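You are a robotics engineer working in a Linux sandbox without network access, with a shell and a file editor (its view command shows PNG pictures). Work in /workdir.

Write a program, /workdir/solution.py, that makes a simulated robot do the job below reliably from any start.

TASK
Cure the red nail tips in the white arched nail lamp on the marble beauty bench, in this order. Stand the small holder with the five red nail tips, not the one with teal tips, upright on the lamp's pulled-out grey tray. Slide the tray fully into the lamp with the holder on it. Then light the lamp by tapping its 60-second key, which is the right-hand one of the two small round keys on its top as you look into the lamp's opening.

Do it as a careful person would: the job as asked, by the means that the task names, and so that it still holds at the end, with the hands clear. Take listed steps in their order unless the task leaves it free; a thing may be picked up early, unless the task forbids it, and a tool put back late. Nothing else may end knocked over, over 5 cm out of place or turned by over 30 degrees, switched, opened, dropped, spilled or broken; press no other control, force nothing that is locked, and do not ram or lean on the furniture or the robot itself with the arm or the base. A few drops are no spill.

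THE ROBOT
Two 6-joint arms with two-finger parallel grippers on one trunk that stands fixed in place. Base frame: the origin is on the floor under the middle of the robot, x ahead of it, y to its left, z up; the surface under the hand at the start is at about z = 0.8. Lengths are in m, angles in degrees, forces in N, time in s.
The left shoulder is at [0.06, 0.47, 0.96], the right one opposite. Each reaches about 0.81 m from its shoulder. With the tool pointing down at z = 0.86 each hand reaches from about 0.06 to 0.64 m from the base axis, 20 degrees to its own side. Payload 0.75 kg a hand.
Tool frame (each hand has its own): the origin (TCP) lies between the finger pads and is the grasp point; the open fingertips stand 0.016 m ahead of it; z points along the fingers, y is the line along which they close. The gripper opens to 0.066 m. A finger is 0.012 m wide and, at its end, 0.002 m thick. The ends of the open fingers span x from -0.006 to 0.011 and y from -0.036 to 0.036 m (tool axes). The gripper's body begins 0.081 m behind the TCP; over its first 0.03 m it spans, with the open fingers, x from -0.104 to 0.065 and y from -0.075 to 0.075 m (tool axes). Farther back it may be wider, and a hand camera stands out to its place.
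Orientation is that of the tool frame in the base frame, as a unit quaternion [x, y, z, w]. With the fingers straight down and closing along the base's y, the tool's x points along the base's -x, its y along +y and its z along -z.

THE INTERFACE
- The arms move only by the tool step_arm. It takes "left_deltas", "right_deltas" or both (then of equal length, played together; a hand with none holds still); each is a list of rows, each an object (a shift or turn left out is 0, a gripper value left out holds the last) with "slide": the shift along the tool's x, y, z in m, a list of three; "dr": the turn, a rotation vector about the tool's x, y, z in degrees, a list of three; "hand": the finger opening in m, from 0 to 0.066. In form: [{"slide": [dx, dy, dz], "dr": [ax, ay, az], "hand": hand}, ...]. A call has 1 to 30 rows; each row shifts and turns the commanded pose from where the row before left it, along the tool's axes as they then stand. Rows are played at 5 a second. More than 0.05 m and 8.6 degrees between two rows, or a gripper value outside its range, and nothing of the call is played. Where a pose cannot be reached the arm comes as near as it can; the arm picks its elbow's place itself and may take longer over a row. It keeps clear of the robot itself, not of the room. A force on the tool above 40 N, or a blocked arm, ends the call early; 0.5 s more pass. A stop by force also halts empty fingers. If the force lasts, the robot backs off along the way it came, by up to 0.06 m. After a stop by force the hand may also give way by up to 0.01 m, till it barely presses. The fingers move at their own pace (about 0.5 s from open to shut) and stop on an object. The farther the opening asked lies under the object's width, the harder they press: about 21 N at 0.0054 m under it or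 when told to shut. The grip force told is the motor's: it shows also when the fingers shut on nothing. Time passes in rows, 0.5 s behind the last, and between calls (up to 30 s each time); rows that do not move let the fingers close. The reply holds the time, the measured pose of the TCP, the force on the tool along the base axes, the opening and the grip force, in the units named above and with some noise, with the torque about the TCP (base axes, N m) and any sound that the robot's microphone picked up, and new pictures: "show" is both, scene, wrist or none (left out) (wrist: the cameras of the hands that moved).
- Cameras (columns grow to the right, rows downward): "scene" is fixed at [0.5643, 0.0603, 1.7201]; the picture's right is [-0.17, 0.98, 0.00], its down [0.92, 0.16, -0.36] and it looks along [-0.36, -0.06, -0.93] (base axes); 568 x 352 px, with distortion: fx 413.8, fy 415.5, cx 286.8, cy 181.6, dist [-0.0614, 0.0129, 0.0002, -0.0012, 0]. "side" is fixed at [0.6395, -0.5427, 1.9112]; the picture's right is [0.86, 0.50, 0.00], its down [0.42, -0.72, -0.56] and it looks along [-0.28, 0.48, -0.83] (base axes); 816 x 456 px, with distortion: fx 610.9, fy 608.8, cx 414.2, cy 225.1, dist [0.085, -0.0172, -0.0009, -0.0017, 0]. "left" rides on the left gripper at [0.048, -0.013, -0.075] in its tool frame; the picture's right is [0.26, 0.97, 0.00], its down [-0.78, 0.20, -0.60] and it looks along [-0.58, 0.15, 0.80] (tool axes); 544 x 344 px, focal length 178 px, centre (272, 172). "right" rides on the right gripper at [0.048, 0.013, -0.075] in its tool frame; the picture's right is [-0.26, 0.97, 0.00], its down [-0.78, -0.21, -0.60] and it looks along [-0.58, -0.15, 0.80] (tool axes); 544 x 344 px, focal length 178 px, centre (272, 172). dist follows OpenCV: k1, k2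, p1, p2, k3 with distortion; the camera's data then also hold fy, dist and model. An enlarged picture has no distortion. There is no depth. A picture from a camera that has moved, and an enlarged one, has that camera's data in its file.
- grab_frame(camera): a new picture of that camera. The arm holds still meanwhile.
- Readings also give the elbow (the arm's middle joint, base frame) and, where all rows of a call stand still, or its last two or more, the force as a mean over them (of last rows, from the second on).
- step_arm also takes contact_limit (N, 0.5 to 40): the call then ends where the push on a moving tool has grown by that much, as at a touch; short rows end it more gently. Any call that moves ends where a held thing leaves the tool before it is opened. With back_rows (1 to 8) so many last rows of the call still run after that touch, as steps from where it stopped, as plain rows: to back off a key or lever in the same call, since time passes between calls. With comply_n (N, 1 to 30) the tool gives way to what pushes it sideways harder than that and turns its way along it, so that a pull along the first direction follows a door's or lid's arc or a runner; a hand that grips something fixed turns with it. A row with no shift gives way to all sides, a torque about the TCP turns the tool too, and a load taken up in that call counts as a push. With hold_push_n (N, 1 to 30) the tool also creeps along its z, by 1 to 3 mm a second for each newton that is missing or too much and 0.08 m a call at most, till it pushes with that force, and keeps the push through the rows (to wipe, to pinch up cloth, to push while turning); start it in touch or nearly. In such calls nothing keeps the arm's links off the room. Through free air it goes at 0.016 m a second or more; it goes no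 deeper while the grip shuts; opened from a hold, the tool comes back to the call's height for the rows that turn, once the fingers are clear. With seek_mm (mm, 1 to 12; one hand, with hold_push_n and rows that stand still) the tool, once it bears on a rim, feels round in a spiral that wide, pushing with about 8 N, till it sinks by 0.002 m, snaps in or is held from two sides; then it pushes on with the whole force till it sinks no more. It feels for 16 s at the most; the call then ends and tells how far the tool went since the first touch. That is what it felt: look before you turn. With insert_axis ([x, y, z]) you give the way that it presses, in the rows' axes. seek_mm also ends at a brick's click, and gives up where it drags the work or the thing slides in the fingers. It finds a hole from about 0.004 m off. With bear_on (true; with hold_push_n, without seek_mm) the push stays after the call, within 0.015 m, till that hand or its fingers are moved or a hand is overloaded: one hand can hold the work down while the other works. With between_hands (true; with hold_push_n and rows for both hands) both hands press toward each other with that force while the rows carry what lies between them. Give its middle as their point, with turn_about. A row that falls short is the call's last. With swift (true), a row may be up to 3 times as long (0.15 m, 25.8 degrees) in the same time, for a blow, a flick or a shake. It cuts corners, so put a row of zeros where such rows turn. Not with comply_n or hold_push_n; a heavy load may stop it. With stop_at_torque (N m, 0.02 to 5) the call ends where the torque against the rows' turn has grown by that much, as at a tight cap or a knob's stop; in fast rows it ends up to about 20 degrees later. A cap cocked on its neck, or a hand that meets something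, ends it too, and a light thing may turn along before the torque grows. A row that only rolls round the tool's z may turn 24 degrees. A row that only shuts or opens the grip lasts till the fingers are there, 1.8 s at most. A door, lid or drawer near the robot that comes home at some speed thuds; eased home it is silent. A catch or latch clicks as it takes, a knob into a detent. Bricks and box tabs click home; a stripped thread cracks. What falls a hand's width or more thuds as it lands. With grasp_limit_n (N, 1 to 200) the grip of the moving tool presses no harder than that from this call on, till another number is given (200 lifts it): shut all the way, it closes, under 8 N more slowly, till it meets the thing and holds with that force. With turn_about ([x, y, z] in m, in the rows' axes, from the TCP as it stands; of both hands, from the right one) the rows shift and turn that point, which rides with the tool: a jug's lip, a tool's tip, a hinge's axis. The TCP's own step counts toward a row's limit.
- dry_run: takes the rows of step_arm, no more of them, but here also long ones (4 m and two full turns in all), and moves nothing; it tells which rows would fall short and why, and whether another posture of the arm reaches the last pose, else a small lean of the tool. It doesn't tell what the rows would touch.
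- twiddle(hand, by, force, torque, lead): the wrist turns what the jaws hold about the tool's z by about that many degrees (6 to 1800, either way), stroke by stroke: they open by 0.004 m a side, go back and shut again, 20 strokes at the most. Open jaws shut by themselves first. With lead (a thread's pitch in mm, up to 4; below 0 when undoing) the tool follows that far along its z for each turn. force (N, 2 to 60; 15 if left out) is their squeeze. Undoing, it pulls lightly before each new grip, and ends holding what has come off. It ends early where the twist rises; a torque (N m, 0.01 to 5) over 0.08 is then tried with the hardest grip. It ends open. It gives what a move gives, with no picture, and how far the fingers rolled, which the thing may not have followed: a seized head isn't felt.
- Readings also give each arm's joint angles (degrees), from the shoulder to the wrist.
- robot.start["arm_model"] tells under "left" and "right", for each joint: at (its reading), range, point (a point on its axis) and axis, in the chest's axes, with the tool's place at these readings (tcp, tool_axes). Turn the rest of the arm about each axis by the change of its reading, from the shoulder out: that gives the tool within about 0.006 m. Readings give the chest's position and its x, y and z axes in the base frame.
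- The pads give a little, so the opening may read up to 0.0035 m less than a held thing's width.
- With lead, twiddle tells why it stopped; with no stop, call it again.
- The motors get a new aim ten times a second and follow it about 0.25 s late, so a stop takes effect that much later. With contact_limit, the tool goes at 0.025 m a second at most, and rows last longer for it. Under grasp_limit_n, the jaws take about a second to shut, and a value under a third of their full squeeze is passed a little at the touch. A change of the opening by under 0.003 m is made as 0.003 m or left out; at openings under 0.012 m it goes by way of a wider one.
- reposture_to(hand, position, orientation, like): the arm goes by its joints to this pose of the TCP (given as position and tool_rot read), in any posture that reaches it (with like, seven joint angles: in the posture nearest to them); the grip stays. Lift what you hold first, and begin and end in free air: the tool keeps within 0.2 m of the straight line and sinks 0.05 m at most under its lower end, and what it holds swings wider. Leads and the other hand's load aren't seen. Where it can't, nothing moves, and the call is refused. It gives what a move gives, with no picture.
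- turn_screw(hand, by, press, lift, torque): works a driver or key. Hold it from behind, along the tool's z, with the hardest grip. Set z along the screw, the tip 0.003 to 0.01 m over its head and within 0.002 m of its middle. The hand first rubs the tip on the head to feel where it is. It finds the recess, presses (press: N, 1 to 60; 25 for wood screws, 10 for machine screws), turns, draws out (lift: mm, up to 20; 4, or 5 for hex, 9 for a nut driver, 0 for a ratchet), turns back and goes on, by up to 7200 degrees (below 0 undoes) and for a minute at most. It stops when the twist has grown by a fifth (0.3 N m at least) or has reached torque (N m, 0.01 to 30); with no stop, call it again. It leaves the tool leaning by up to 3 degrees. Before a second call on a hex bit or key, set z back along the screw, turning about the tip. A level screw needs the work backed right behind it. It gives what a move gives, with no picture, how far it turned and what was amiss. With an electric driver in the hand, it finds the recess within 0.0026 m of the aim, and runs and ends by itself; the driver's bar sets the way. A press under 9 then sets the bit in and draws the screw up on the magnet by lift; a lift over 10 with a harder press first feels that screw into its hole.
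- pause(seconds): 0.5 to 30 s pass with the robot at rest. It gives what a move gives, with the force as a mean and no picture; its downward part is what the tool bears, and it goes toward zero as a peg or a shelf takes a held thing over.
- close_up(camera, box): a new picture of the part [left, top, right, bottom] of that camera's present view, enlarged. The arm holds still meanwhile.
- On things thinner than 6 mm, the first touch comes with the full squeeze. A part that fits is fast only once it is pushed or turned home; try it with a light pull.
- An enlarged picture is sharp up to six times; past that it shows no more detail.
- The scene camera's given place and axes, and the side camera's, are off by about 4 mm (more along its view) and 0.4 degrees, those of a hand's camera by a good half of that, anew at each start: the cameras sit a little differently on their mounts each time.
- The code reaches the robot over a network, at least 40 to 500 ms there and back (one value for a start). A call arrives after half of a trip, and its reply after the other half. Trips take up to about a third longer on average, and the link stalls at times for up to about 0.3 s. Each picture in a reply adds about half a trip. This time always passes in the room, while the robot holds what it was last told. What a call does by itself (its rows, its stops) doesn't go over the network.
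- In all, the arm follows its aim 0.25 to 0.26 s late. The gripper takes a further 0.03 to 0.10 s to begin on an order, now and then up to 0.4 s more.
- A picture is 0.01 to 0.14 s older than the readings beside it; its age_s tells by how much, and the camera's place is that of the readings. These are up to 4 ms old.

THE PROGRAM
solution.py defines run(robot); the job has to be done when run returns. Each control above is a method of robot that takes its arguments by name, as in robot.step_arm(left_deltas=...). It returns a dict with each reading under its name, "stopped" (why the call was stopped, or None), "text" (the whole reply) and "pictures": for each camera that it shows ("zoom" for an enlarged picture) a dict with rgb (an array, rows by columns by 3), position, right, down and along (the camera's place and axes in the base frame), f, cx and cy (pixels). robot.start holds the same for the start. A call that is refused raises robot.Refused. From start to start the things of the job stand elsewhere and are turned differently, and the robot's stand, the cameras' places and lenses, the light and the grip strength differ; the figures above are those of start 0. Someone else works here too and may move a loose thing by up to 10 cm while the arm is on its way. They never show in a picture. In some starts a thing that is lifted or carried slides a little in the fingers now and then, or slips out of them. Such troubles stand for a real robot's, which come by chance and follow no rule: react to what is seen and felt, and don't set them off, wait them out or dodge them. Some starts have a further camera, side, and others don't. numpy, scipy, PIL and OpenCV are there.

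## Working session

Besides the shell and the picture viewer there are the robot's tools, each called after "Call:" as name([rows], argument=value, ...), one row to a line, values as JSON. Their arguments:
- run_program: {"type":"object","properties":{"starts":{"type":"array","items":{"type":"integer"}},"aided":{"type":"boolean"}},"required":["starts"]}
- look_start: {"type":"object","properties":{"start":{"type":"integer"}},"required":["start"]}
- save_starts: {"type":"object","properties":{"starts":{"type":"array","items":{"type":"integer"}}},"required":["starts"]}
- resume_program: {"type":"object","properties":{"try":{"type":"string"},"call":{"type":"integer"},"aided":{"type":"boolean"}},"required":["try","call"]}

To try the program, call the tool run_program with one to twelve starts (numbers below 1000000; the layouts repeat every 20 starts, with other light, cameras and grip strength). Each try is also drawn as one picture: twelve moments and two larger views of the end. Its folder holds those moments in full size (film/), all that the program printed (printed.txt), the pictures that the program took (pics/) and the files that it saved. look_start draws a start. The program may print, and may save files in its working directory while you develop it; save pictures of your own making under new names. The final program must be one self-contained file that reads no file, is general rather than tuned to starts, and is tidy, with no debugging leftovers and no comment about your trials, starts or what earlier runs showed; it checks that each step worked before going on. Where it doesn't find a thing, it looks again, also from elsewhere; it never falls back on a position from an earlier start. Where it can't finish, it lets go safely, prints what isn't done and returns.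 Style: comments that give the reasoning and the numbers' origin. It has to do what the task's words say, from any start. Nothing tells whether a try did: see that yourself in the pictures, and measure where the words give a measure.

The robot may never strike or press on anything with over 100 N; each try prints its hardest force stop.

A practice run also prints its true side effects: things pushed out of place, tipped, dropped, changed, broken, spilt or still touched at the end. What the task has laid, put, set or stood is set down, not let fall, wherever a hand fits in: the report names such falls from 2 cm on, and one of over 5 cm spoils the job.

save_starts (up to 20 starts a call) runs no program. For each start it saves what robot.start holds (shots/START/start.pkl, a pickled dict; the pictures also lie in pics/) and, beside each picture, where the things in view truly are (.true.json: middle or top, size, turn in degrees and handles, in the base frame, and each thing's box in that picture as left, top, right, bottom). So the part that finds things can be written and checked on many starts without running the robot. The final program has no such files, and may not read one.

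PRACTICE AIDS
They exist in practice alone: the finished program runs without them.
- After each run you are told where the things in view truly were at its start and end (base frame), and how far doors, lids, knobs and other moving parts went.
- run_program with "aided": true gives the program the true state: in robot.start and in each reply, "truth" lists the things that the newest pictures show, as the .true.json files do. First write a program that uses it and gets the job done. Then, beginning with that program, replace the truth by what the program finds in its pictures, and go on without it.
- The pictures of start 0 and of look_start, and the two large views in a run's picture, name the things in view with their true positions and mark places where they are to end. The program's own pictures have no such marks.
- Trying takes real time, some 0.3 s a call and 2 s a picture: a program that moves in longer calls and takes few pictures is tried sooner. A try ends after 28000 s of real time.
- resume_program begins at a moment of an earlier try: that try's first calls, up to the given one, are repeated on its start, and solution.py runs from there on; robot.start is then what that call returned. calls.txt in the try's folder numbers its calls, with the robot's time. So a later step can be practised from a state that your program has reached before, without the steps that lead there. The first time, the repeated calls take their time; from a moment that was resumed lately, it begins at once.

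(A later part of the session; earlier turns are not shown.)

View /workdir/dev/m0.png

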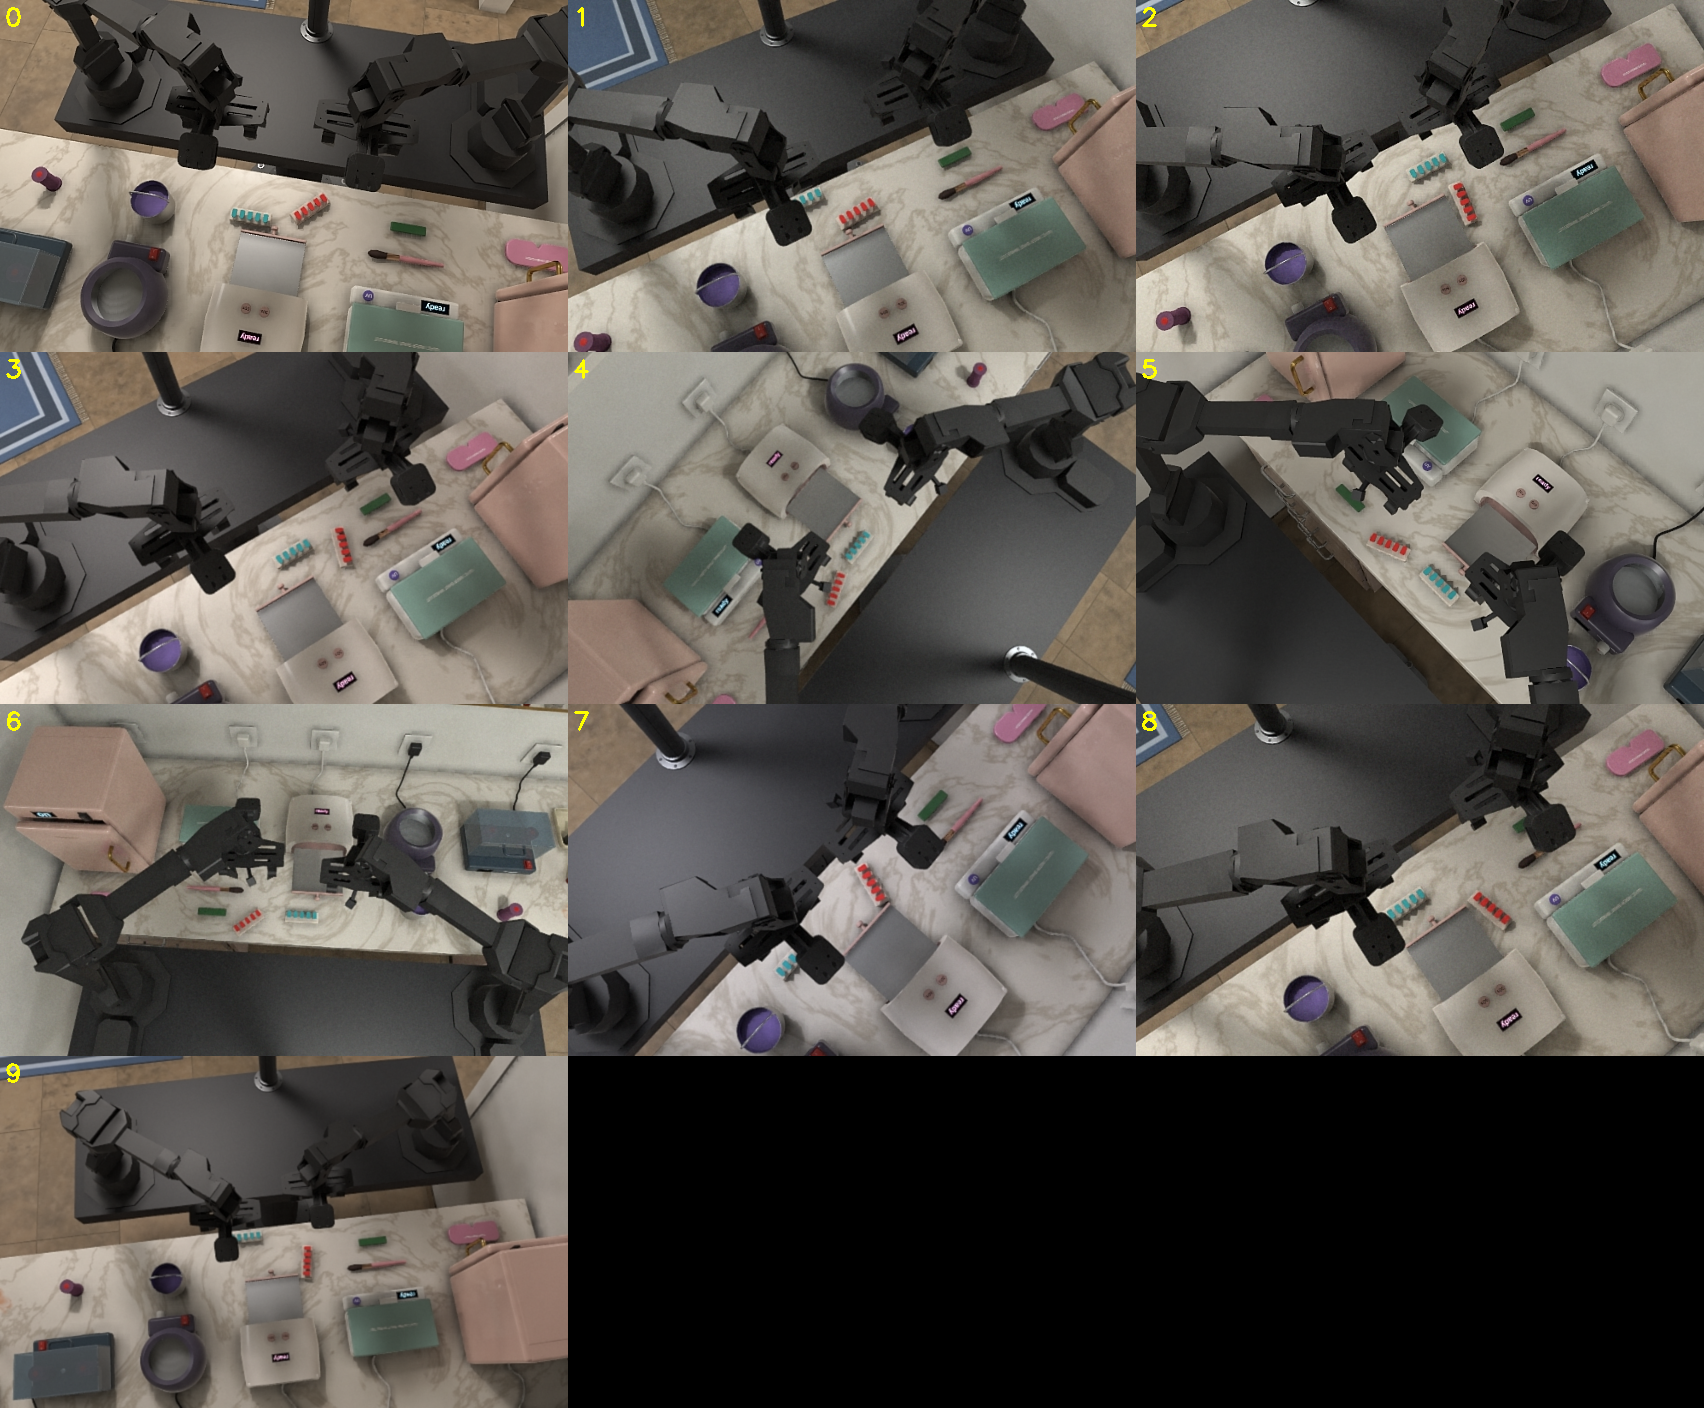

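View /workdir/dev/m1.png

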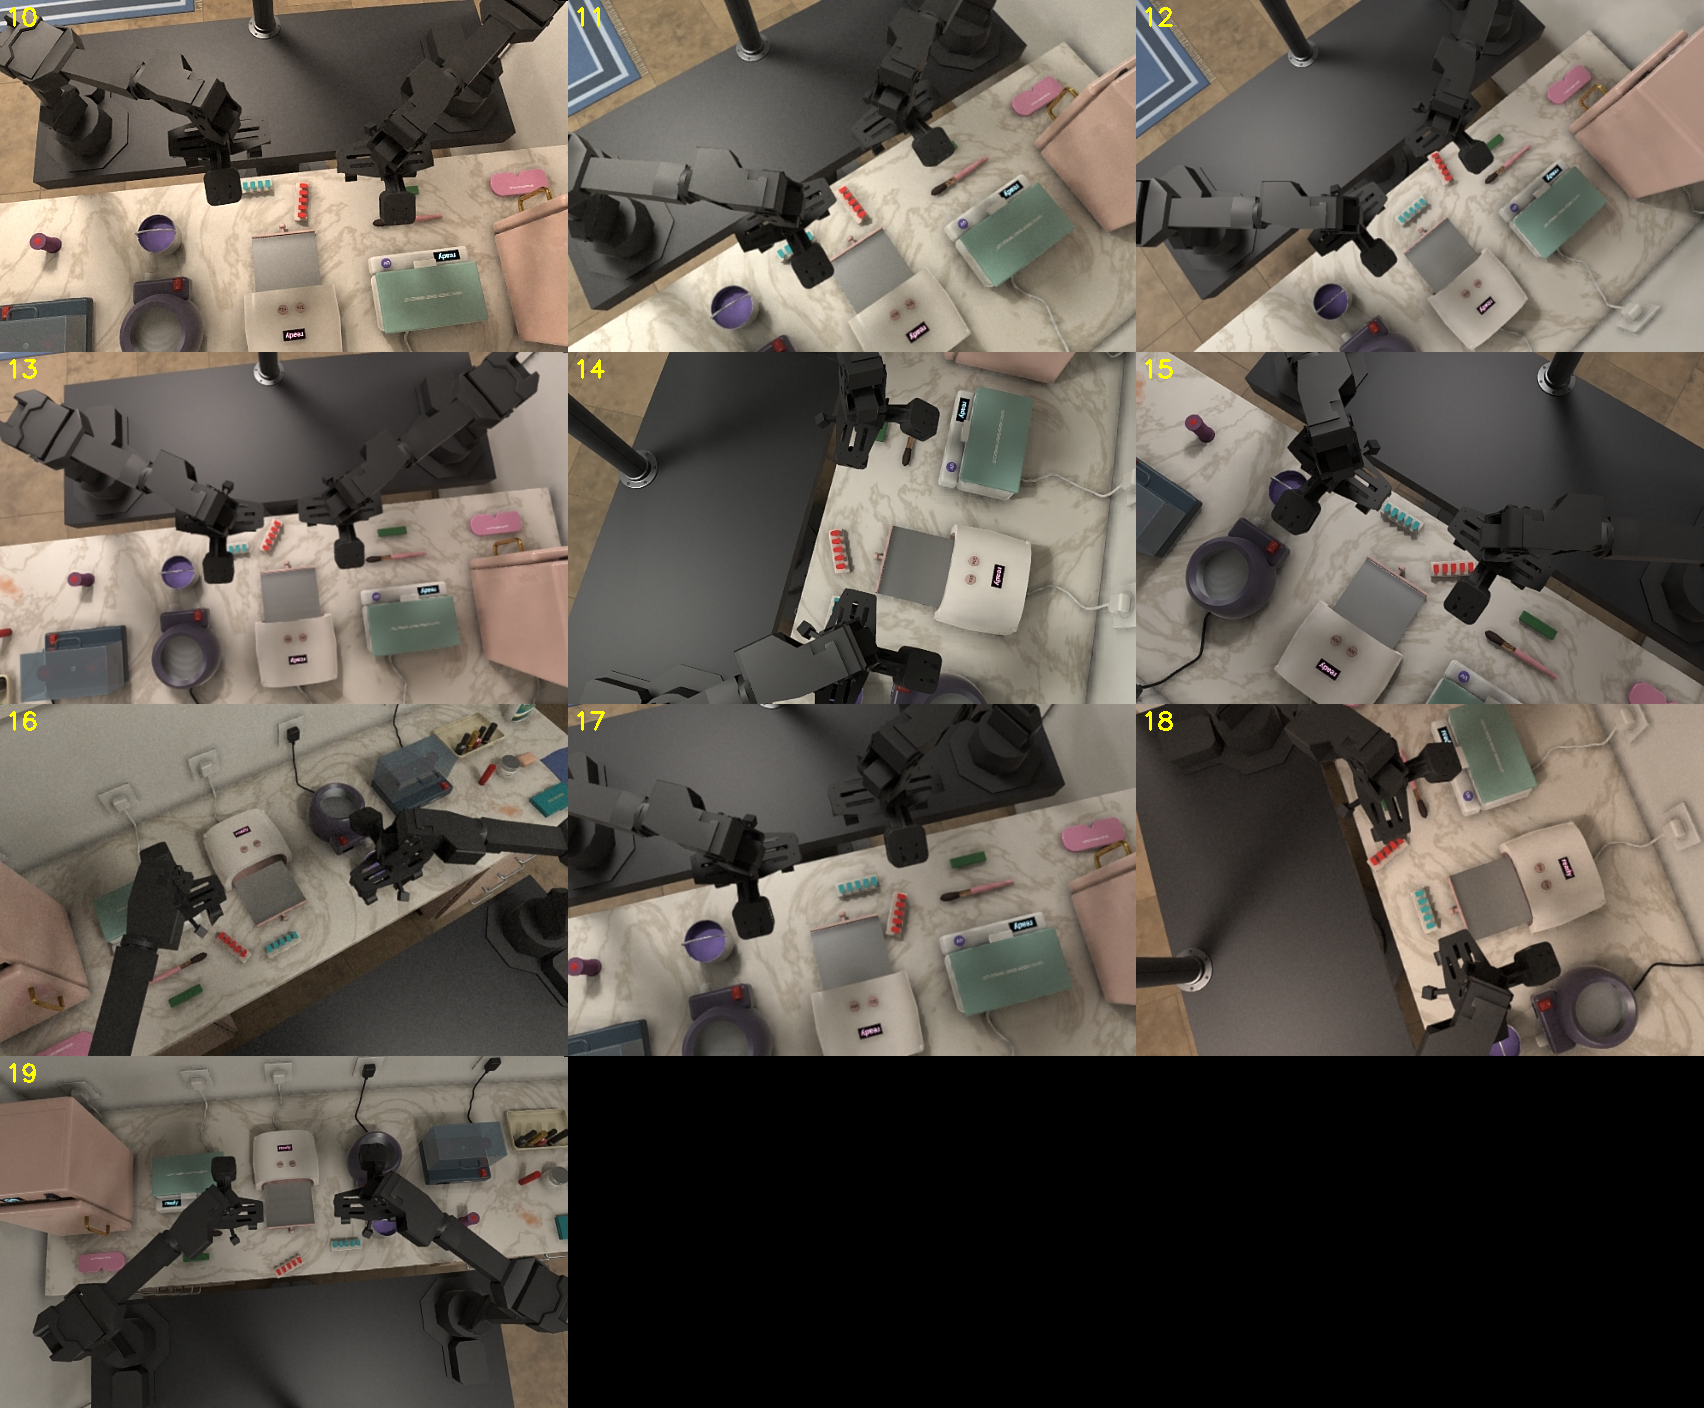

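```bash
cd /workdir; cat > dev/summ.py <<'E'
import json,glob,pickle,sys
import numpy as np
for s in range(20):
    th={}
    for f in glob.glob(f'shots/{s}/pics/*.true.json'):
        for t in json.load(open(f))['things']:
            k=(t['name'],tuple(t.get('centre',t.get('top'))))
            th[k]=t
    st=pickle.load(open(f'shots/{s}/start.pkl','rb'))
    o=[]
    for k,t in sorted(th.items()):
        if k[0] in('nail lamp','nail tip stand'): o.append((k[0][5:8],k[1],t['yaw']))
        if k[0]=='nail lamp tray': o.append(t['now'])
    print(s,len(st['pictures']),o, st['pictures']['scene']['position'],st['pictures']['scene']['f'],st['pictures']['side']['position'])
E
python3 dev/summ.py; python3 - <<'E'
import cv2,numpy as np
ims=[]
for s in (0,5,14,17):
    ims.append(np.hstack([cv2.imread(f'/workdir/shots/{s}/pics/000_{c}.png') for c in ('left','right')]))
cv2.imwrite('/workdir/dev/a.png',np.vstack(ims))
E
```

```text
0 4 [('lam', (0.567, -0.01, 0.851), -90.0), 0.115, ('tip', (0.281, 0.061, 0.812), -45.0), ('tip', (0.326, -0.07, 0.812), -90.0)] [0.5643 0.0603 1.7201] 413.8 [ 0.6395 -0.5427  1.9112]
1 4 [('lam', (0.567, -0.06, 0.851), -90.0), 0.115, ('tip', (0.235, -0.12, 0.812), -90.0), ('tip', (0.313, -0.025, 0.812), 96.0)] [ 0.5698 -0.1557  1.7028] 424.1 [0.2157 0.5484 1.4662]
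2 4 [('lam', (0.567, -0.01, 0.851), -90.0), 0.115, ('tip', (0.29, 0.061, 0.812), -90.0), ('tip', (0.397, 0.092, 0.812), -5.0)] [ 0.4384 -0.0264  1.7404] 426.7 [ 0.3096 -0.6034  1.4356]
3 4 [('lam', (0.567, -0.01, 0.851), -90.0), 0.115, ('tip', (0.29, 0.054, 0.812), -90.0), ('tip', (0.337, 0.159, 0.812), -19.0)] [ 0.5123 -0.1051  1.717 ] 412.1 [0.5386 0.6275 1.4079]
4 4 [('lam', (0.567, -0.01, 0.851), -90.0), 0.115, ('tip', (0.267, 0.142, 0.812), 109.0), ('tip', (0.29, 0.021, 0.812), -90.0)] [0.2204 0.1229 1.78  ] 376.2 [0.5839 0.6242 1.4204]
5 4 [('lam', (0.617, -0.01, 0.851), -90.0), 0.115, ('tip', (0.322, 0.141, 0.812), -68.0), ('tip', (0.34, 0.004, 0.812), -90.0)] [ 0.1443 -0.1443  1.7403] 454.2 [0.532  0.6146 1.47  ]
6 4 [('lam', (0.567, -0.01, 0.851), -90.0), 0.115, ('tip', (0.265, 0.182, 0.812), -50.0), ('tip', (0.29, 0.032, 0.812), -90.0)] [0.045  0.055  1.7616] 345.7 [ 0.5636 -0.2933  1.6411]
7 4 [('lam', (0.567, -0.01, 0.851), -90.0), 0.115, ('tip', (0.29, -0.152, 0.812), -90.0), ('tip', (0.306, 0.07, 0.812), 162.0)] [ 0.3987 -0.0793  1.7537] 454.2 [0.6753 0.5345 1.3818]
8 4 [('lam', (0.567, 0.04, 0.851), -90.0), 0.115, ('tip', (0.29, 0.015, 0.812), -90.0), ('tip', (0.398, 0.15, 0.812), 14.0)] [ 0.4657 -0.0593  1.726 ] 454.2 [0.4091 0.6264 1.4769]
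9 4 [('lam', (0.617, -0.06, 0.851), -90.0), 0.115, ('tip', (0.286, -0.12, 0.812), -90.0), ('tip', (0.378, 0.045, 0.812), 170.0)] [ 0.6479 -0.0568  2.068 ] 454.2 [ 0.291  -0.662   1.4193]
10 4 [('lam', (0.567, -0.01, 0.851), -90.0), 0.115, ('tip', (0.238, -0.07, 0.812), -90.0), ('tip', (0.289, 0.043, 0.812), -10.0)] [ 0.5248 -0.0205  1.7359] 396.2 [ 0.5685 -0.6521  1.8461]
11 4 [('lam', (0.567, -0.06, 0.851), -90.0), 0.115, ('tip', (0.279, -0.013, 0.812), 3.0), ('tip', (0.29, -0.169, 0.812), -90.0)] [ 0.5047 -0.1532  1.7336] 418.4 [0.5371 0.5245 1.467 ]
12 4 [('lam', (0.617, -0.06, 0.851), -90.0), 0.115, ('tip', (0.301, 0.089, 0.812), -10.0), ('tip', (0.34, -0.046, 0.812), -90.0)] [ 0.4407 -0.1006  1.7761] 361.8 [0.5807 0.5176 1.5109]
13 4 [('lam', (0.567, -0.01, 0.851), -90.0), 0.115, ('tip', (0.266, -0.044, 0.812), -31.0), ('tip', (0.29, -0.155, 0.812), -90.0)] [ 0.4045 -0.0189  1.7684] 353.8 [ 0.6109 -0.6532  1.8672]
14 4 [('lam', (0.567, -0.06, 0.851), -90.0), 0.115, ('tip', (0.265, -0.067, 0.812), 114.0), ('tip', (0.29, -0.207, 0.812), -90.0)] [ 0.3532 -0.2375  1.7616] 454.2 [-0.2635 -0.4707  1.9175]
15 4 [('lam', (0.567, -0.06, 0.851), -90.0), 0.115, ('tip', (0.252, -0.12, 0.812), -90.0), ('tip', (0.285, 0.03, 0.812), -54.0)] [0.4375 0.052  1.7515] 454.2 [ 0.1751 -0.5308  1.5895]
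16 4 [('lam', (0.617, 0.04, 0.851), -90.0), 0.115, ('tip', (0.34, 0.078, 0.812), -90.0), ('tip', (0.394, 0.19, 0.812), -157.0)] [0.1048 0.1964 1.6949] 364.2 [ 0.4715 -0.5284  1.4409]
17 4 [('lam', (0.567, 0.04, 0.851), -90.0), 0.115, ('tip', (0.29, 0.087, 0.812), -90.0), ('tip', (0.37, 0.155, 0.812), -25.0)] [0.4892 0.0299 1.7295] 429.2 [0.5062 0.6861 1.3565]
18 4 [('lam', (0.567, -0.06, 0.851), -90.0), 0.115, ('tip', (0.256, 0.107, 0.812), 21.0), ('tip', (0.29, -0.038, 0.812), -90.0)] [ 0.2535 -0.1268  1.7808] 454.2 [0.4886 0.4922 1.5508]
19 4 [('lam', (0.567, -0.01, 0.851), -90.0), 0.115, ('tip', (0.24, 0.007, 0.812), 115.0), ('tip', (0.29, -0.174, 0.812), -90.0)] [0.1511 0.0178 1.7816] 316.8 [ 0.6469 -0.4709  1.5153]
```

View /workdir/dev/a.png

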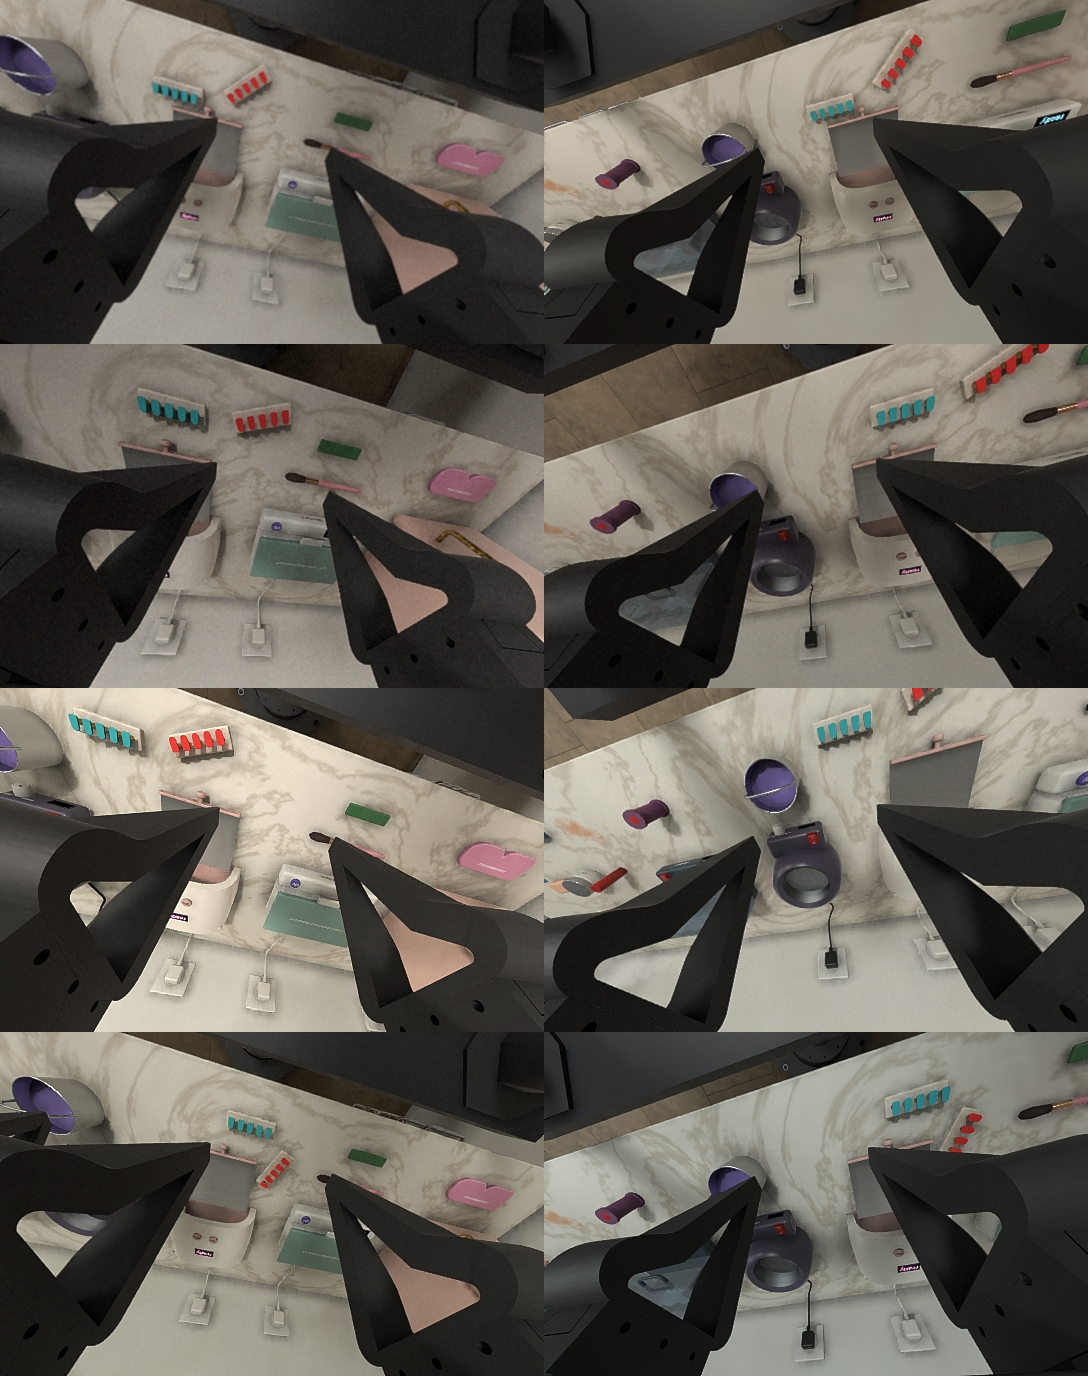

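```bash
cd /workdir; cat > solution.py <<'E'
import numpy as np, pickle
from scipy.spatial.transform import Rotation as Rot
LOG=[]
def pose(r,h): return np.array(r[h+'_position']), Rot.from_quat(r[h+'_tool_rot'])
def rows_to(p,R,p2,R2,hand=None,sp=0.03,sa=7):
    rv=(R.inv()*R2).as_rotvec(); n=int(max(1,np.ceil(np.linalg.norm(p2-p)/sp),np.ceil(np.degrees(np.linalg.norm(rv))/sa)))
    rows=[];Rk=R
    for k in range(n):
        row={'slide':Rk.inv().apply((p2-p)/n).tolist(),'dr':np.degrees(rv/n).tolist()}
        if hand is not None: row['hand']=hand
        rows.append(row); Rk=Rk*Rot.from_rotvec(rv/n)
    return rows
def proj(c,P):
    d=np.array(P)-c['position']; return np.array([c['cx']+c['f']*(d@c['right'])/(d@c['along']),c['cy']+c['f']*(d@c['down'])/(d@c['along'])])
DOWN=Rot.from_quat([0,1,0,0])
def run(robot):
    r=robot.start
    print([k for k in r], [k for k in dir(robot) if not k.startswith('_')])
    def rep(tag,r,h):
        p,R=pose(r,h); print(tag,r['time'],p,np.round((R*DOWN.inv()).as_rotvec(degrees=True),2),r[h+'_ft_force'],r[h+'_joint angles'],r['stopped'])
        LOG.append((tag,r))
    cmd={h:pose(r,h) for h in('left','right')}
    def go(h,p2,R2,hand=None,**k):
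        rows=rows_to(*cmd[h],np.array(p2,float),R2,hand)
        r=robot.step_arm(**{h+'_deltas':rows},**k); cmd[h]=(np.array(p2,float),R2)
        print('target',p2,np.round((R2*DOWN.inv()).as_rotvec(degrees=True),2)); rep('go',r,h); return r
    r=go('right',[0.25,-0.33,1.1],DOWN)
    print(r['text'])
    for i in range(3):
        r=robot.step_arm(right_deltas=[{'slide':[0,0,0]}]); rep('zero',r,'right')
    r=go('left',[0.25,0.33,1.1],DOWN)
    for cam in('scene','side'):
        c=robot.start['pictures'][cam]
        for P,w in(([0.48,-0.01,0.85],0.2),([0.281,0.061,0.81],0.07),([0.345,-0.01,0.81],0.08),([0.54,-0.01,0.9],0.07)):
            u=proj(c,P); s=w*c['f']/np.linalg.norm(c['position']-P)
            H,W=c['rgb'].shape[:2]
            box=[int(max(0,u[0]-s)),int(max(0,u[1]-s*.7)),int(min(W,u[0]+s)),int(min(H,u[1]+s*.7))]
            r=robot.close_up(camera=cam,box=box); LOG.append(('zoom',r))
            print(box,{k:(v.shape if k=='rgb' else v) for k,v in r['pictures']['zoom'].items()})
    print(r['text'])
    Y=lambda a:Rot.from_euler('y',a,degrees=True)
    Z=lambda a:Rot.from_euler('z',a,degrees=True)
    go('left',[0.33,0.0,1.0],DOWN,show='both')
    go('left',[0.33,0.0,0.9],DOWN,show='both')
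    go('left',[0.28,0.06,0.88],Z(45)*DOWN,show='both')
    r=robot.close_up(camera='left',box=[170,60,370,200]); LOG.append(('zoom',r))
    go('left',[0.33,-0.01,0.88],Y(-30)*DOWN,show='both')
    go('left',[0.38,-0.01,0.87],Y(-45)*DOWN,hand=0.0,show='both')
    go('left',[0.38,-0.01,0.98],Y(-20)*DOWN,show='both')
    go('left',[0.53,-0.028,0.98],DOWN,show='both')
    go('left',[0.53,-0.028,0.94],DOWN,show='both')
    go('left',[0.53,-0.028,1.0],DOWN)
    pickle.dump(LOG,open('log.pkl','wb'))
E
```

```text
(no output)
```

Call:
run_program(starts=[0], aided=true)

```text
start 0: the program ran to its end; ended at 24 s after 23 calls; force stops 0; side effects: none; picture: runs/002_start0/film.png
truly, at the start (base frame, m): nail tip stand middle [0.281, 0.061, 0.812], turned -45.0 degrees; nail lamp tray inside top [0.425, -0.01, 0.809], turned -90.0 degrees; nail lamp tray middle [0.424, -0.01, 0.808], slid to 0.115 (shut 0.0, open 0.115); nail lamp sixty second button middle [0.53, -0.028, 0.901], slid to -0.0 (shut 0.0, open 0.003); nail tip stand middle [0.326, -0.07, 0.812], turned -90.0 degrees; wax pot middle [0.34, -0.29, 0.851], turned -90.0 degrees; ultraviolet steriliser start button middle [0.458, 0.21, 0.846], slid to -0.0 (shut 0.0, open 0.003); wax warmer power switch middle [0.455, -0.25, 0.855], turned to -7.0 degrees (shut -7.0, open 7.0); nail lamp thirty second button middle [0.53, 0.008, 0.901], slid to -0.0 (shut 0.0, open 0.003); hair slide middle [0.29, 0.29, 0.806], turned -90.0 degrees; face brush middle [0.36, 0.29, 0.807], turned -90.0 degrees; wax warmer heat dial middle [0.429, -0.32, 0.824], turned to 0.0 degrees (shut 0.0, open 90.0); nail lamp middle [0.567, -0.01, 0.851], turned -90.0 degrees; ultraviolet steriliser lid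 middle [0.539, 0.29, 0.866], turned to -0.0 degrees (shut 0.0, open 100.0); ultraviolet steriliser middle [0.521, 0.29, 0.829], turned -90.0 degrees; wax warmer middle [0.535, -0.29, 0.842], turned -90.0 degrees
truly, at the end (base frame, m): nail tip stand middle [0.281, 0.061, 0.812], turned -45.0 degrees; nail lamp tray inside top [0.425, -0.01, 0.809], turned -90.0 degrees; nail lamp tray middle [0.424, -0.01, 0.808], slid to 0.115 (shut 0.0, open 0.115); nail lamp sixty second button middle [0.53, -0.028, 0.901], slid to -0.0 (shut 0.0, open 0.003); nail lamp thirty second button middle [0.53, 0.008, 0.901], slid to -0.0 (shut 0.0, open 0.003); nail tip stand middle [0.326, -0.07, 0.812], turned -90.0 degrees; nail lamp middle [0.567, -0.01, 0.851], turned -90.0 degrees; wax warmer power switch middle [0.455, -0.25, 0.855], turned to -7.0 degrees (shut -7.0, open 7.0); ultraviolet steriliser start button middle [0.458, 0.21, 0.846], slid to -0.0 (shut 0.0, open 0.003); wax pot middle [0.34, -0.29, 0.851], turned -90.0 degrees; wax warmer middle [0.535, -0.29, 0.842], turned -90.0 degrees; wax warmer heat dial middle [0.429, -0.32, 0.824], turned to 0.0 degrees (shut 0.0, open 90.0); ultraviolet steriliser lid middle [0.539, 0.29, 0.866], turned to -0.0 degrees (shut 0.0, open 100.0); face brush middle [0.36, 0.29, 0.807], turned -90.0 degrees; ultraviolet steriliser middle [0.521, 0.29, 0.829], turned -90.0 degrees; heated roller middle [0.33, -0.56, 0.833], turned -90.0 degrees
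truly, parts that move: nail lamp tray slides from 0 (shut) to 115 (open) mm: 115 at the start, 115 to 115 on the way, 115 at the end; nail lamp sixty second button slides from 0 (shut) to 3 (open) mm: -0 at the start, -0 to -0 on the way, -0 at the end; ultraviolet steriliser start button slides from 0 (shut) to 3 (open) mm: -0 at the start, -0 to -0 on the way, -0 at the end; wax warmer power switch turns from -7 (shut) to 7 (open) degrees: -7 at the start, -7 to -7 on the way, -7 at the end; nail lamp thirty second button slides from 0 (shut) to 3 (open) mm: -0 at the start, -0 to -0 on the way, -0 at the end; wax warmer heat dial turns from 0 (shut) to 90 (open) degrees: 0 at the start, 0 to 0 on the way, 0 at the end; ultraviolet steriliser lid turns from 0 (shut) to 100 (open) degrees: -0 at the start, -0 to -0 on the way, -0 at the end; cosmetics fridge power switch turns from -7 (shut) to 7 (open) degrees: 7 at the start, 7 to 7 on the way, 7 at the end
array([ 0.4176, -0.7152, -0.5604]), 'along': array([-0.2826,  0.4839, -0.8282]), 'f': 1936.1, 'cx': 197.4, 'cy': -12.5, 'age_s': 0.107, 'rgb': (453, 816, 3)}
[379, 218, 444, 264] {'position': array([ 0.6395, -0.5427,  1.9112]), 'right': array([0.8636, 0.5042, 0.    ]), 'down': array([ 0.4176, -0.7152, -0.5604]), 'along': array([-0.2826,  0.4839, -0.8282]), 'f': 5999.8, 'cx': 434.3, 'cy': 69.5, 'age_s': 0.124, 'rgb': (453, 816, 3)}
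[382, 253, 459, 307] {'position': array([ 0.6395, -0.5427,  1.9112]), 'right': array([0.8636, 0.5042, 0.    ]), 'down': array([ 0.4176, -0.7152, -0.5604]), 'along': array([-0.2826,  0.4839, -0.8282]), 'f': 5114.3, 'cx': 355.1, 'cy': -234.6, 'age_s': 0.083, 'rgb': (453, 816, 3)}
[476, 277, 550, 329] {'position': array([ 0.6395, -0.5427,  1.9112]), 'right': array([0.8636, 0.5042, 0.    ]), 'down': array([ 0.4176, -0.7152, -0.5604]), 'along': array([-0.2826,  0.4839, -0.8282]), 'f': 5314.4, 'cx': -449.2, 'cy': -452.0, 'age_s': 0.1, 'rgb': (453, 816, 3)}
8.70 times; it has an f, cx and cy of its own
target [0.33, 0.0, 1.0] [0. 0. 0.]
go 11.1 [3.3230e-01 9.0000e-04 1.0045e+00] [-0.34 -0.11  0.  ] [-13.0, 24.1, -9.3] [59.8, 43.0, 0.0, 34.4, 0.2, 102.3, 59.7] None
target [0.33, 0.0, 0.9] [0. 0. 0.]
go 12.6 [ 0.3314 -0.0014  0.9053] [-0.34  0.    0.  ] [3.1, -4.8, 4.6] [60.0, 42.1, 0.0, 55.0, 0.1, 82.6, 60.0] None
target [0.28, 0.06, 0.88] [ 0.  0. 45.]
go 14.7 [0.2812 0.0615 0.8677] [ 1.53  0.   44.92] [9.9, -17.2, -2.7] [61.6, 29.0, 0.0, 85.8, -0.1, 66.7, 106.5] None
target [0.33, -0.01, 0.88] [  0. -30.   0.]
go 17.3 [ 0.3293 -0.0076  0.8827] [  0.46 -29.8    0.7 ] [-5.7, 15.8, 1.3] [70.5, 37.2, 0.0, 73.7, -32.0, 62.9, 84.5] None
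target [0.38, -0.01, 0.87] [  0. -45.   0.]
go 18.6 [ 0.3781 -0.0126  0.8763] [ -0.59 -44.77   0.47] [0.4, -3.6, 5.6] [69.7, 41.0, 0.0, 74.4, -50.9, 57.9, 96.0] None
target [0.38, -0.01, 0.98] [  0. -20.   0.]
go 20.3 [ 0.377  -0.0091  0.973 ] [  0.46 -19.7   -0.46] [-6.6, 9.3, -4.6] [62.5, 41.0, 0.0, 46.3, -17.6, 84.0, 62.6] None
target [0.53, -0.028, 0.98] [0. 0. 0.]
go 21.5 [ 0.4109 -0.0142  0.985 ] [ -0.8  -16.1    0.23] [-8.8, 13.5, -3.0] [58.4, 54.9, 0.0, 17.0, -13.4, 98.6, 55.5] None
target [0.53, -0.028, 0.94] [0. 0. 0.]
go 22.6 [ 0.4209 -0.0132  0.9283] [  1.03 -14.93  -0.34] [14.5, -22.7, 4.4] [57.5, 54.6, 0.0, 28.5, -13.0, 89.6, 56.4] None
target [0.53, -0.028, 1.0] [0. 0. 0.]
go 23.9 [ 0.412  -0.0114  0.9712] [  0.57 -15.06   0.23] [-4.4, 8.0, -4.6] [58.2, 55.4, 0.0, 18.6, -13.2, 98.3, 55.6] None
```

```bash
cd /workdir; ls -R runs/002_start0 | head -80; head -c 3500 runs/002_start0/printed.txt; cat runs/002_start0/calls.txt | cut -c1-200
```

```text
runs/002_start0:
calls.txt
film
film.png
log.pkl
pics
printed.txt
solution.py

runs/002_start0/film:
00_0s.png
01_7s.png
02_11s.png
03_13s.png
04_15s.png
05_17s.png
06_17s.png
07_19s.png
08_20s.png
09_21s.png
10_23s.png
11_24s.png

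runs/002_start0/pics:
000_left.json
000_left.png
000_right.json
000_right.png
000_scene.json
000_scene.png
000_side.json
000_side.png
007_zoom.json
007_zoom.png
008_zoom.json
008_zoom.png
009_zoom.json
009_zoom.png
010_zoom.json
010_zoom.png
011_zoom.json
011_zoom.png
012_zoom.json
012_zoom.png
013_zoom.json
013_zoom.png
014_zoom.json
014_zoom.png
015_left.json
015_left.png
015_scene.json
015_scene.png
016_left.json
016_left.png
016_scene.json
016_scene.png
017_left.json
017_left.png
017_scene.json
017_scene.png
018_zoom.json
018_zoom.png
019_left.json
019_left.png
019_scene.json
019_scene.png
020_left.json
020_left.png
020_scene.json
020_scene.png
021_left.json
021_left.png
021_scene.json
021_scene.png
022_left.json
022_left.png
022_scene.json
022_scene.png
023_left.json
023_left.png
['stopped', 'text', 'time', 'left_position', 'left_tool_rot', 'left_ft_force', 'left_wrist_torque', 'left_finger_gap', 'left_finger_force', 'left_joint angles', 'left_elbow', 'right_position', 'right_tool_rot', 'right_ft_force', 'right_wrist_torque', 'right_finger_gap', 'right_finger_force', 'right_joint angles', 'right_elbow', 'chest position', 'chest axes', 'truth', 'pictures', 'arm_model'] ['Refused', 'start']
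target [0.25, -0.33, 1.1] [0. 0. 0.]
go 2.2 [ 0.2538 -0.3266  1.1007] [0.46 0.23 0.  ] [8.9, 7.6, 7.0] [36.1, -21.8, 0.0, 104.2, 0.5, 97.6, 36.2] None
time: 2.2
left_position: [0.263, 0.1232, 1.1059]
left_tool_rot: [0.0, 1.0, 0.004, -0.003]
left_ft_force: [0.0, 0.6, 0.3]
left_wrist_torque: [-0.04, 0.05, -0.01]
left_finger_gap: 0.0661
left_finger_force: 0.0
left_joint angles: [59.7, 9.9, 0.0, 68.5, 0.0, 102.2, 59.6]
left_elbow: [0.1159, 0.3748, 1.245]
right_position: [0.2538, -0.3266, 1.1007]
right_tool_rot: [0.0, 1.0, 0.004, -0.002]
right_ft_force: [8.9, 7.6, 7.0]
right_wrist_torque: [0.21, -0.33, -0.02]
right_finger_gap: 0.0661
right_finger_force: 0.0
right_joint angles: [36.1, -21.8, 0.0, 104.2, 0.5, 97.6, 36.2]
right_elbow: [0.0151, -0.5031, 1.261]
right joints allow a turn about the tool's z of: [140.0, -210.0]
chest position: [-0.0002, -0.0001, 0.9601]
chest axes: [[1.0, 0.0, 0.0], [0.0, 1.0, 0.0], [0.0, 0.0, 1.0]]
zero 3.2 [ 0.2536 -0.3277  1.1002] [ 0.34  0.34 -0.11] [8.3, 8.9, 6.5] [36.0, -21.9, 0.0, 104.4, 0.5, 97.6, 36.1] None
zero 4.0 [ 0.2534 -0.3278  1.1001] [ 0.34  0.34 -0.11] [7.3, 8.2, 6.9] [36.0, -22.0, 0.0, 104.4, 0.5, 97.7, 36.1] None
zero 4.8 [ 0.2533 -0.3279  1.1   ] [ 0.34  0.34 -0.11] [8.0, 7.6, 4.9] [35.9, -22.0, 0.0, 104.5, 0.5, 97.7, 36.1] None
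target [0.25, 0.33, 1.1] [0. 0. 0.]
go 6.9 [0.2535 0.3288 1.0993] [-0.11  0.23  0.23] [8.3, -7.7, 4.8] [35.9, -22.1, 0.0, 104.7, 0.2, 97.5, 36.1] None
[165, 225, 354, 352] {'position': array([0.5643, 0.0603, 1.7201]), 'right': array([-0.1749,  0.9846,  0.    ]), 'down': array([ 0.9181,  0.1631, -0.3613]), 'along': array([-0.3558, -0.0632, -0.9324]), 'f': 1126.8, 'cx': 359.2, 'cy': -117.8, 'age_s': 0.104, 'rgb': (351, 568, 3)}
[278, 190, 339, 232] {'position': array([0.5643, 0.0603, 1.7201]), 'right': array([-0.1749,  0.9846,  0.    ]), 'down': array([ 0.9181,  0.1631, -0.3613]), 'along': array([-0.3558, -0.0632, -0.9324]), 'f': 3468.0, 'cx': 101.6, 'cy': -70.5, 'age_s': 0.101, 'rgb': (351, 568, 3)}
[237, 208, 308, 257] {'position': array([0.5643, 0.0603, 1.7201]), 'right': array([-0.1749,  0.9846,  0.    ]), 'down': array([ 0.9181,  0.1631, -0.3613]), 'along': array([-0.3558, -0.0632, -0.9324]), 'f': 2964.8, 'cx': 386.6, 'cy': -188.5, 'age_s': 0.097, 'rgb': (351, 568, 3)}
[217, 296, 287, 345] {'position': array([0.5643, 0.0603, 1.7201]), 'right': array([-0.1749,  0.9846,  0.    ]), 'down': array([ 0.9181,  0.1631, -0.3613]), 'along': array([-0.3558, -0.0632, -0.9324]), 'f': 2903.9, 'cx': 530.0, 'cy': -803.1, 'age_s': 0.123, 'rgb': (351, 568, 3)}
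[379, 229, 583, 372] {'position': array([ 0.6395, -0.5427,  1.9112]), 'right': array([0.8636, 0.5042, 0.    ]), 'down': array([ 0.4176, -0.7152, -0.5604]), 'along': array([-0.2826,  0.4839, -0.8282]), 'f': 1936.1, 'cx': 197.4, 'cy': -12.5, 'age_s': 0.107, 'rgb': (453, 816, 3)}
[379, 218, 444, 264] {'position': array([ 0.6395, -0.5427,  1.9112]), 'right': array([0.8636, 0.5042, 0.    ]), 'down': array([ 0.4176, -0.7152, -0.5604]), 'along': array([-0.2826,  0.4839, -0.8282]), 'f': 5999.8, 'cx': 434.3, 'cy': 69.5, 'age_s': 1 2.2 s step_arm
2 3.2 s step_arm
3 4.0 s step_arm
4 4.8 s step_arm
5 6.9 s step_arm
6 7.0 s close_up
7 7.1 s close_up
8 7.2 s close_up
9 7.4 s close_up
10 7.6 s close_up
11 7.7 s close_up
12 7.9 s close_up
13 8.0 s close_up
14 11.1 s step_arm
15 12.6 s step_arm
16 14.7 s step_arm
17 14.9 s close_up
18 17.3 s step_arm
19 18.6 s step_arm
20 20.3 s step_arm
21 21.5 s step_arm
22 22.6 s step_arm
23 23.9 s step_arm
```

View /workdir/runs/002_start0/film.png

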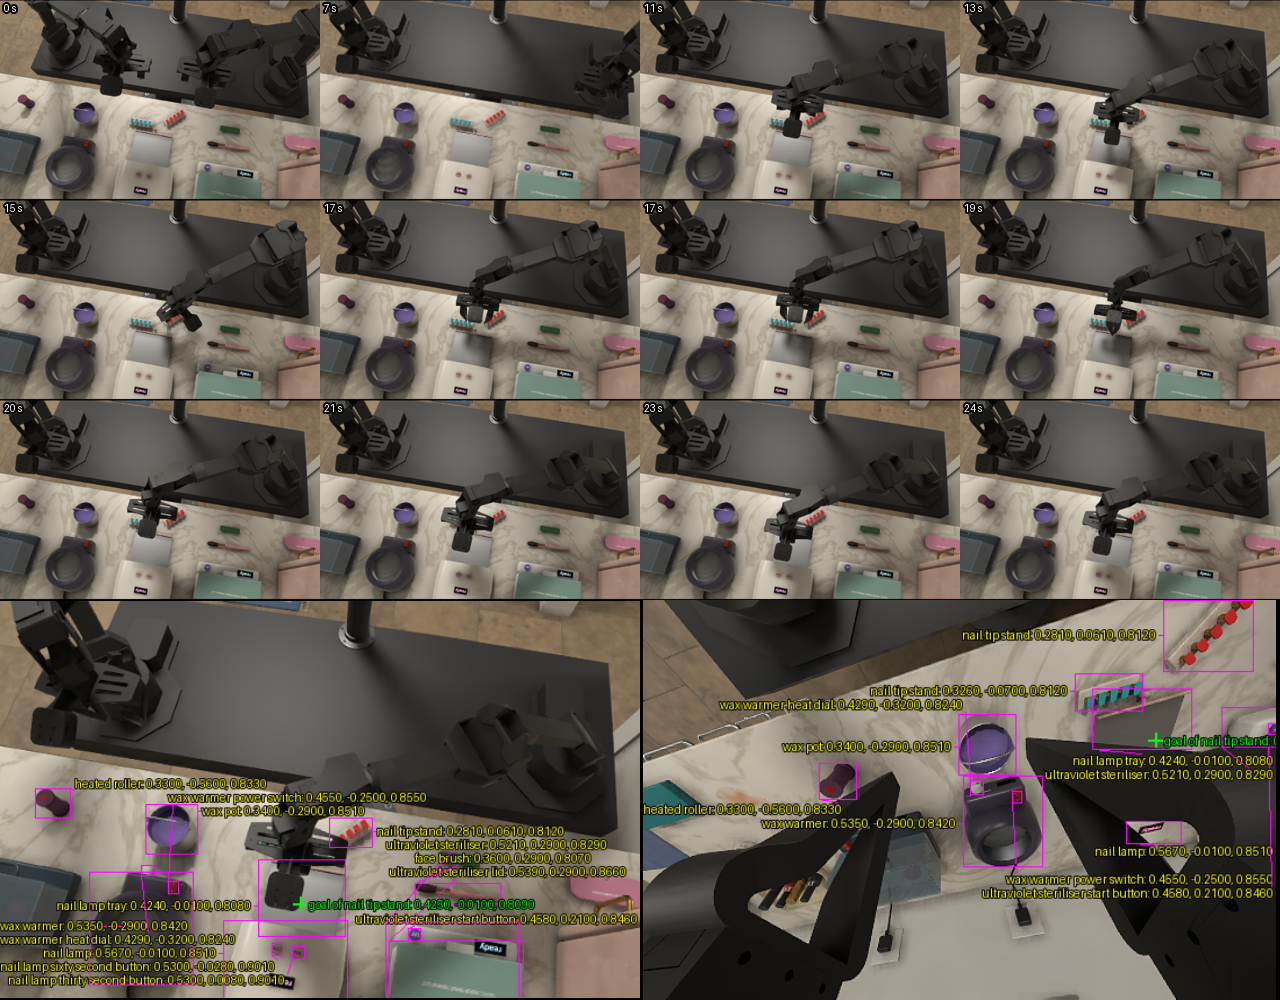

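```bash
cd /workdir; cat > dev/tile.py <<'E'
import sys,cv2,numpy as np
# tile.py out cols width files...
out,cols,w=sys.argv[1],int(sys.argv[2]),int(sys.argv[3])
ims=[]
for f in sys.argv[4:]:
    im=cv2.imread(f); h=int(round(im.shape[0]*w/im.shape[1])); im=cv2.resize(im,(w,h),interpolation=cv2.INTER_CUBIC if w>im.shape[1] else cv2.INTER_AREA)
    cv2.putText(im,f.split('/')[-1][:-4],(3,14),0,0.5,(0,255,255),1); ims.append(im)
H=max(i.shape[0] for i in ims)
ims=[np.pad(i,((0,H-i.shape[0]),(0,0),(0,0))) for i in ims]
while len(ims)%cols: ims.append(np.zeros_like(ims[0]))
cv2.imwrite(out,np.vstack([np.hstack(ims[i:i+cols]) for i in range(0,len(ims),cols)]))
E
P=runs/002_start0/pics; python3 dev/tile.py dev/a.png 2 700 $P/0{07,08,09,10,11,12,13,14}_zoom.png;  python3 dev/tile.py dev/b.png 2 700 $P/0{15,16,17}_left.png $P/018_zoom.png $P/0{19,20,21,23}_left.png
```

```text
(no output)
```

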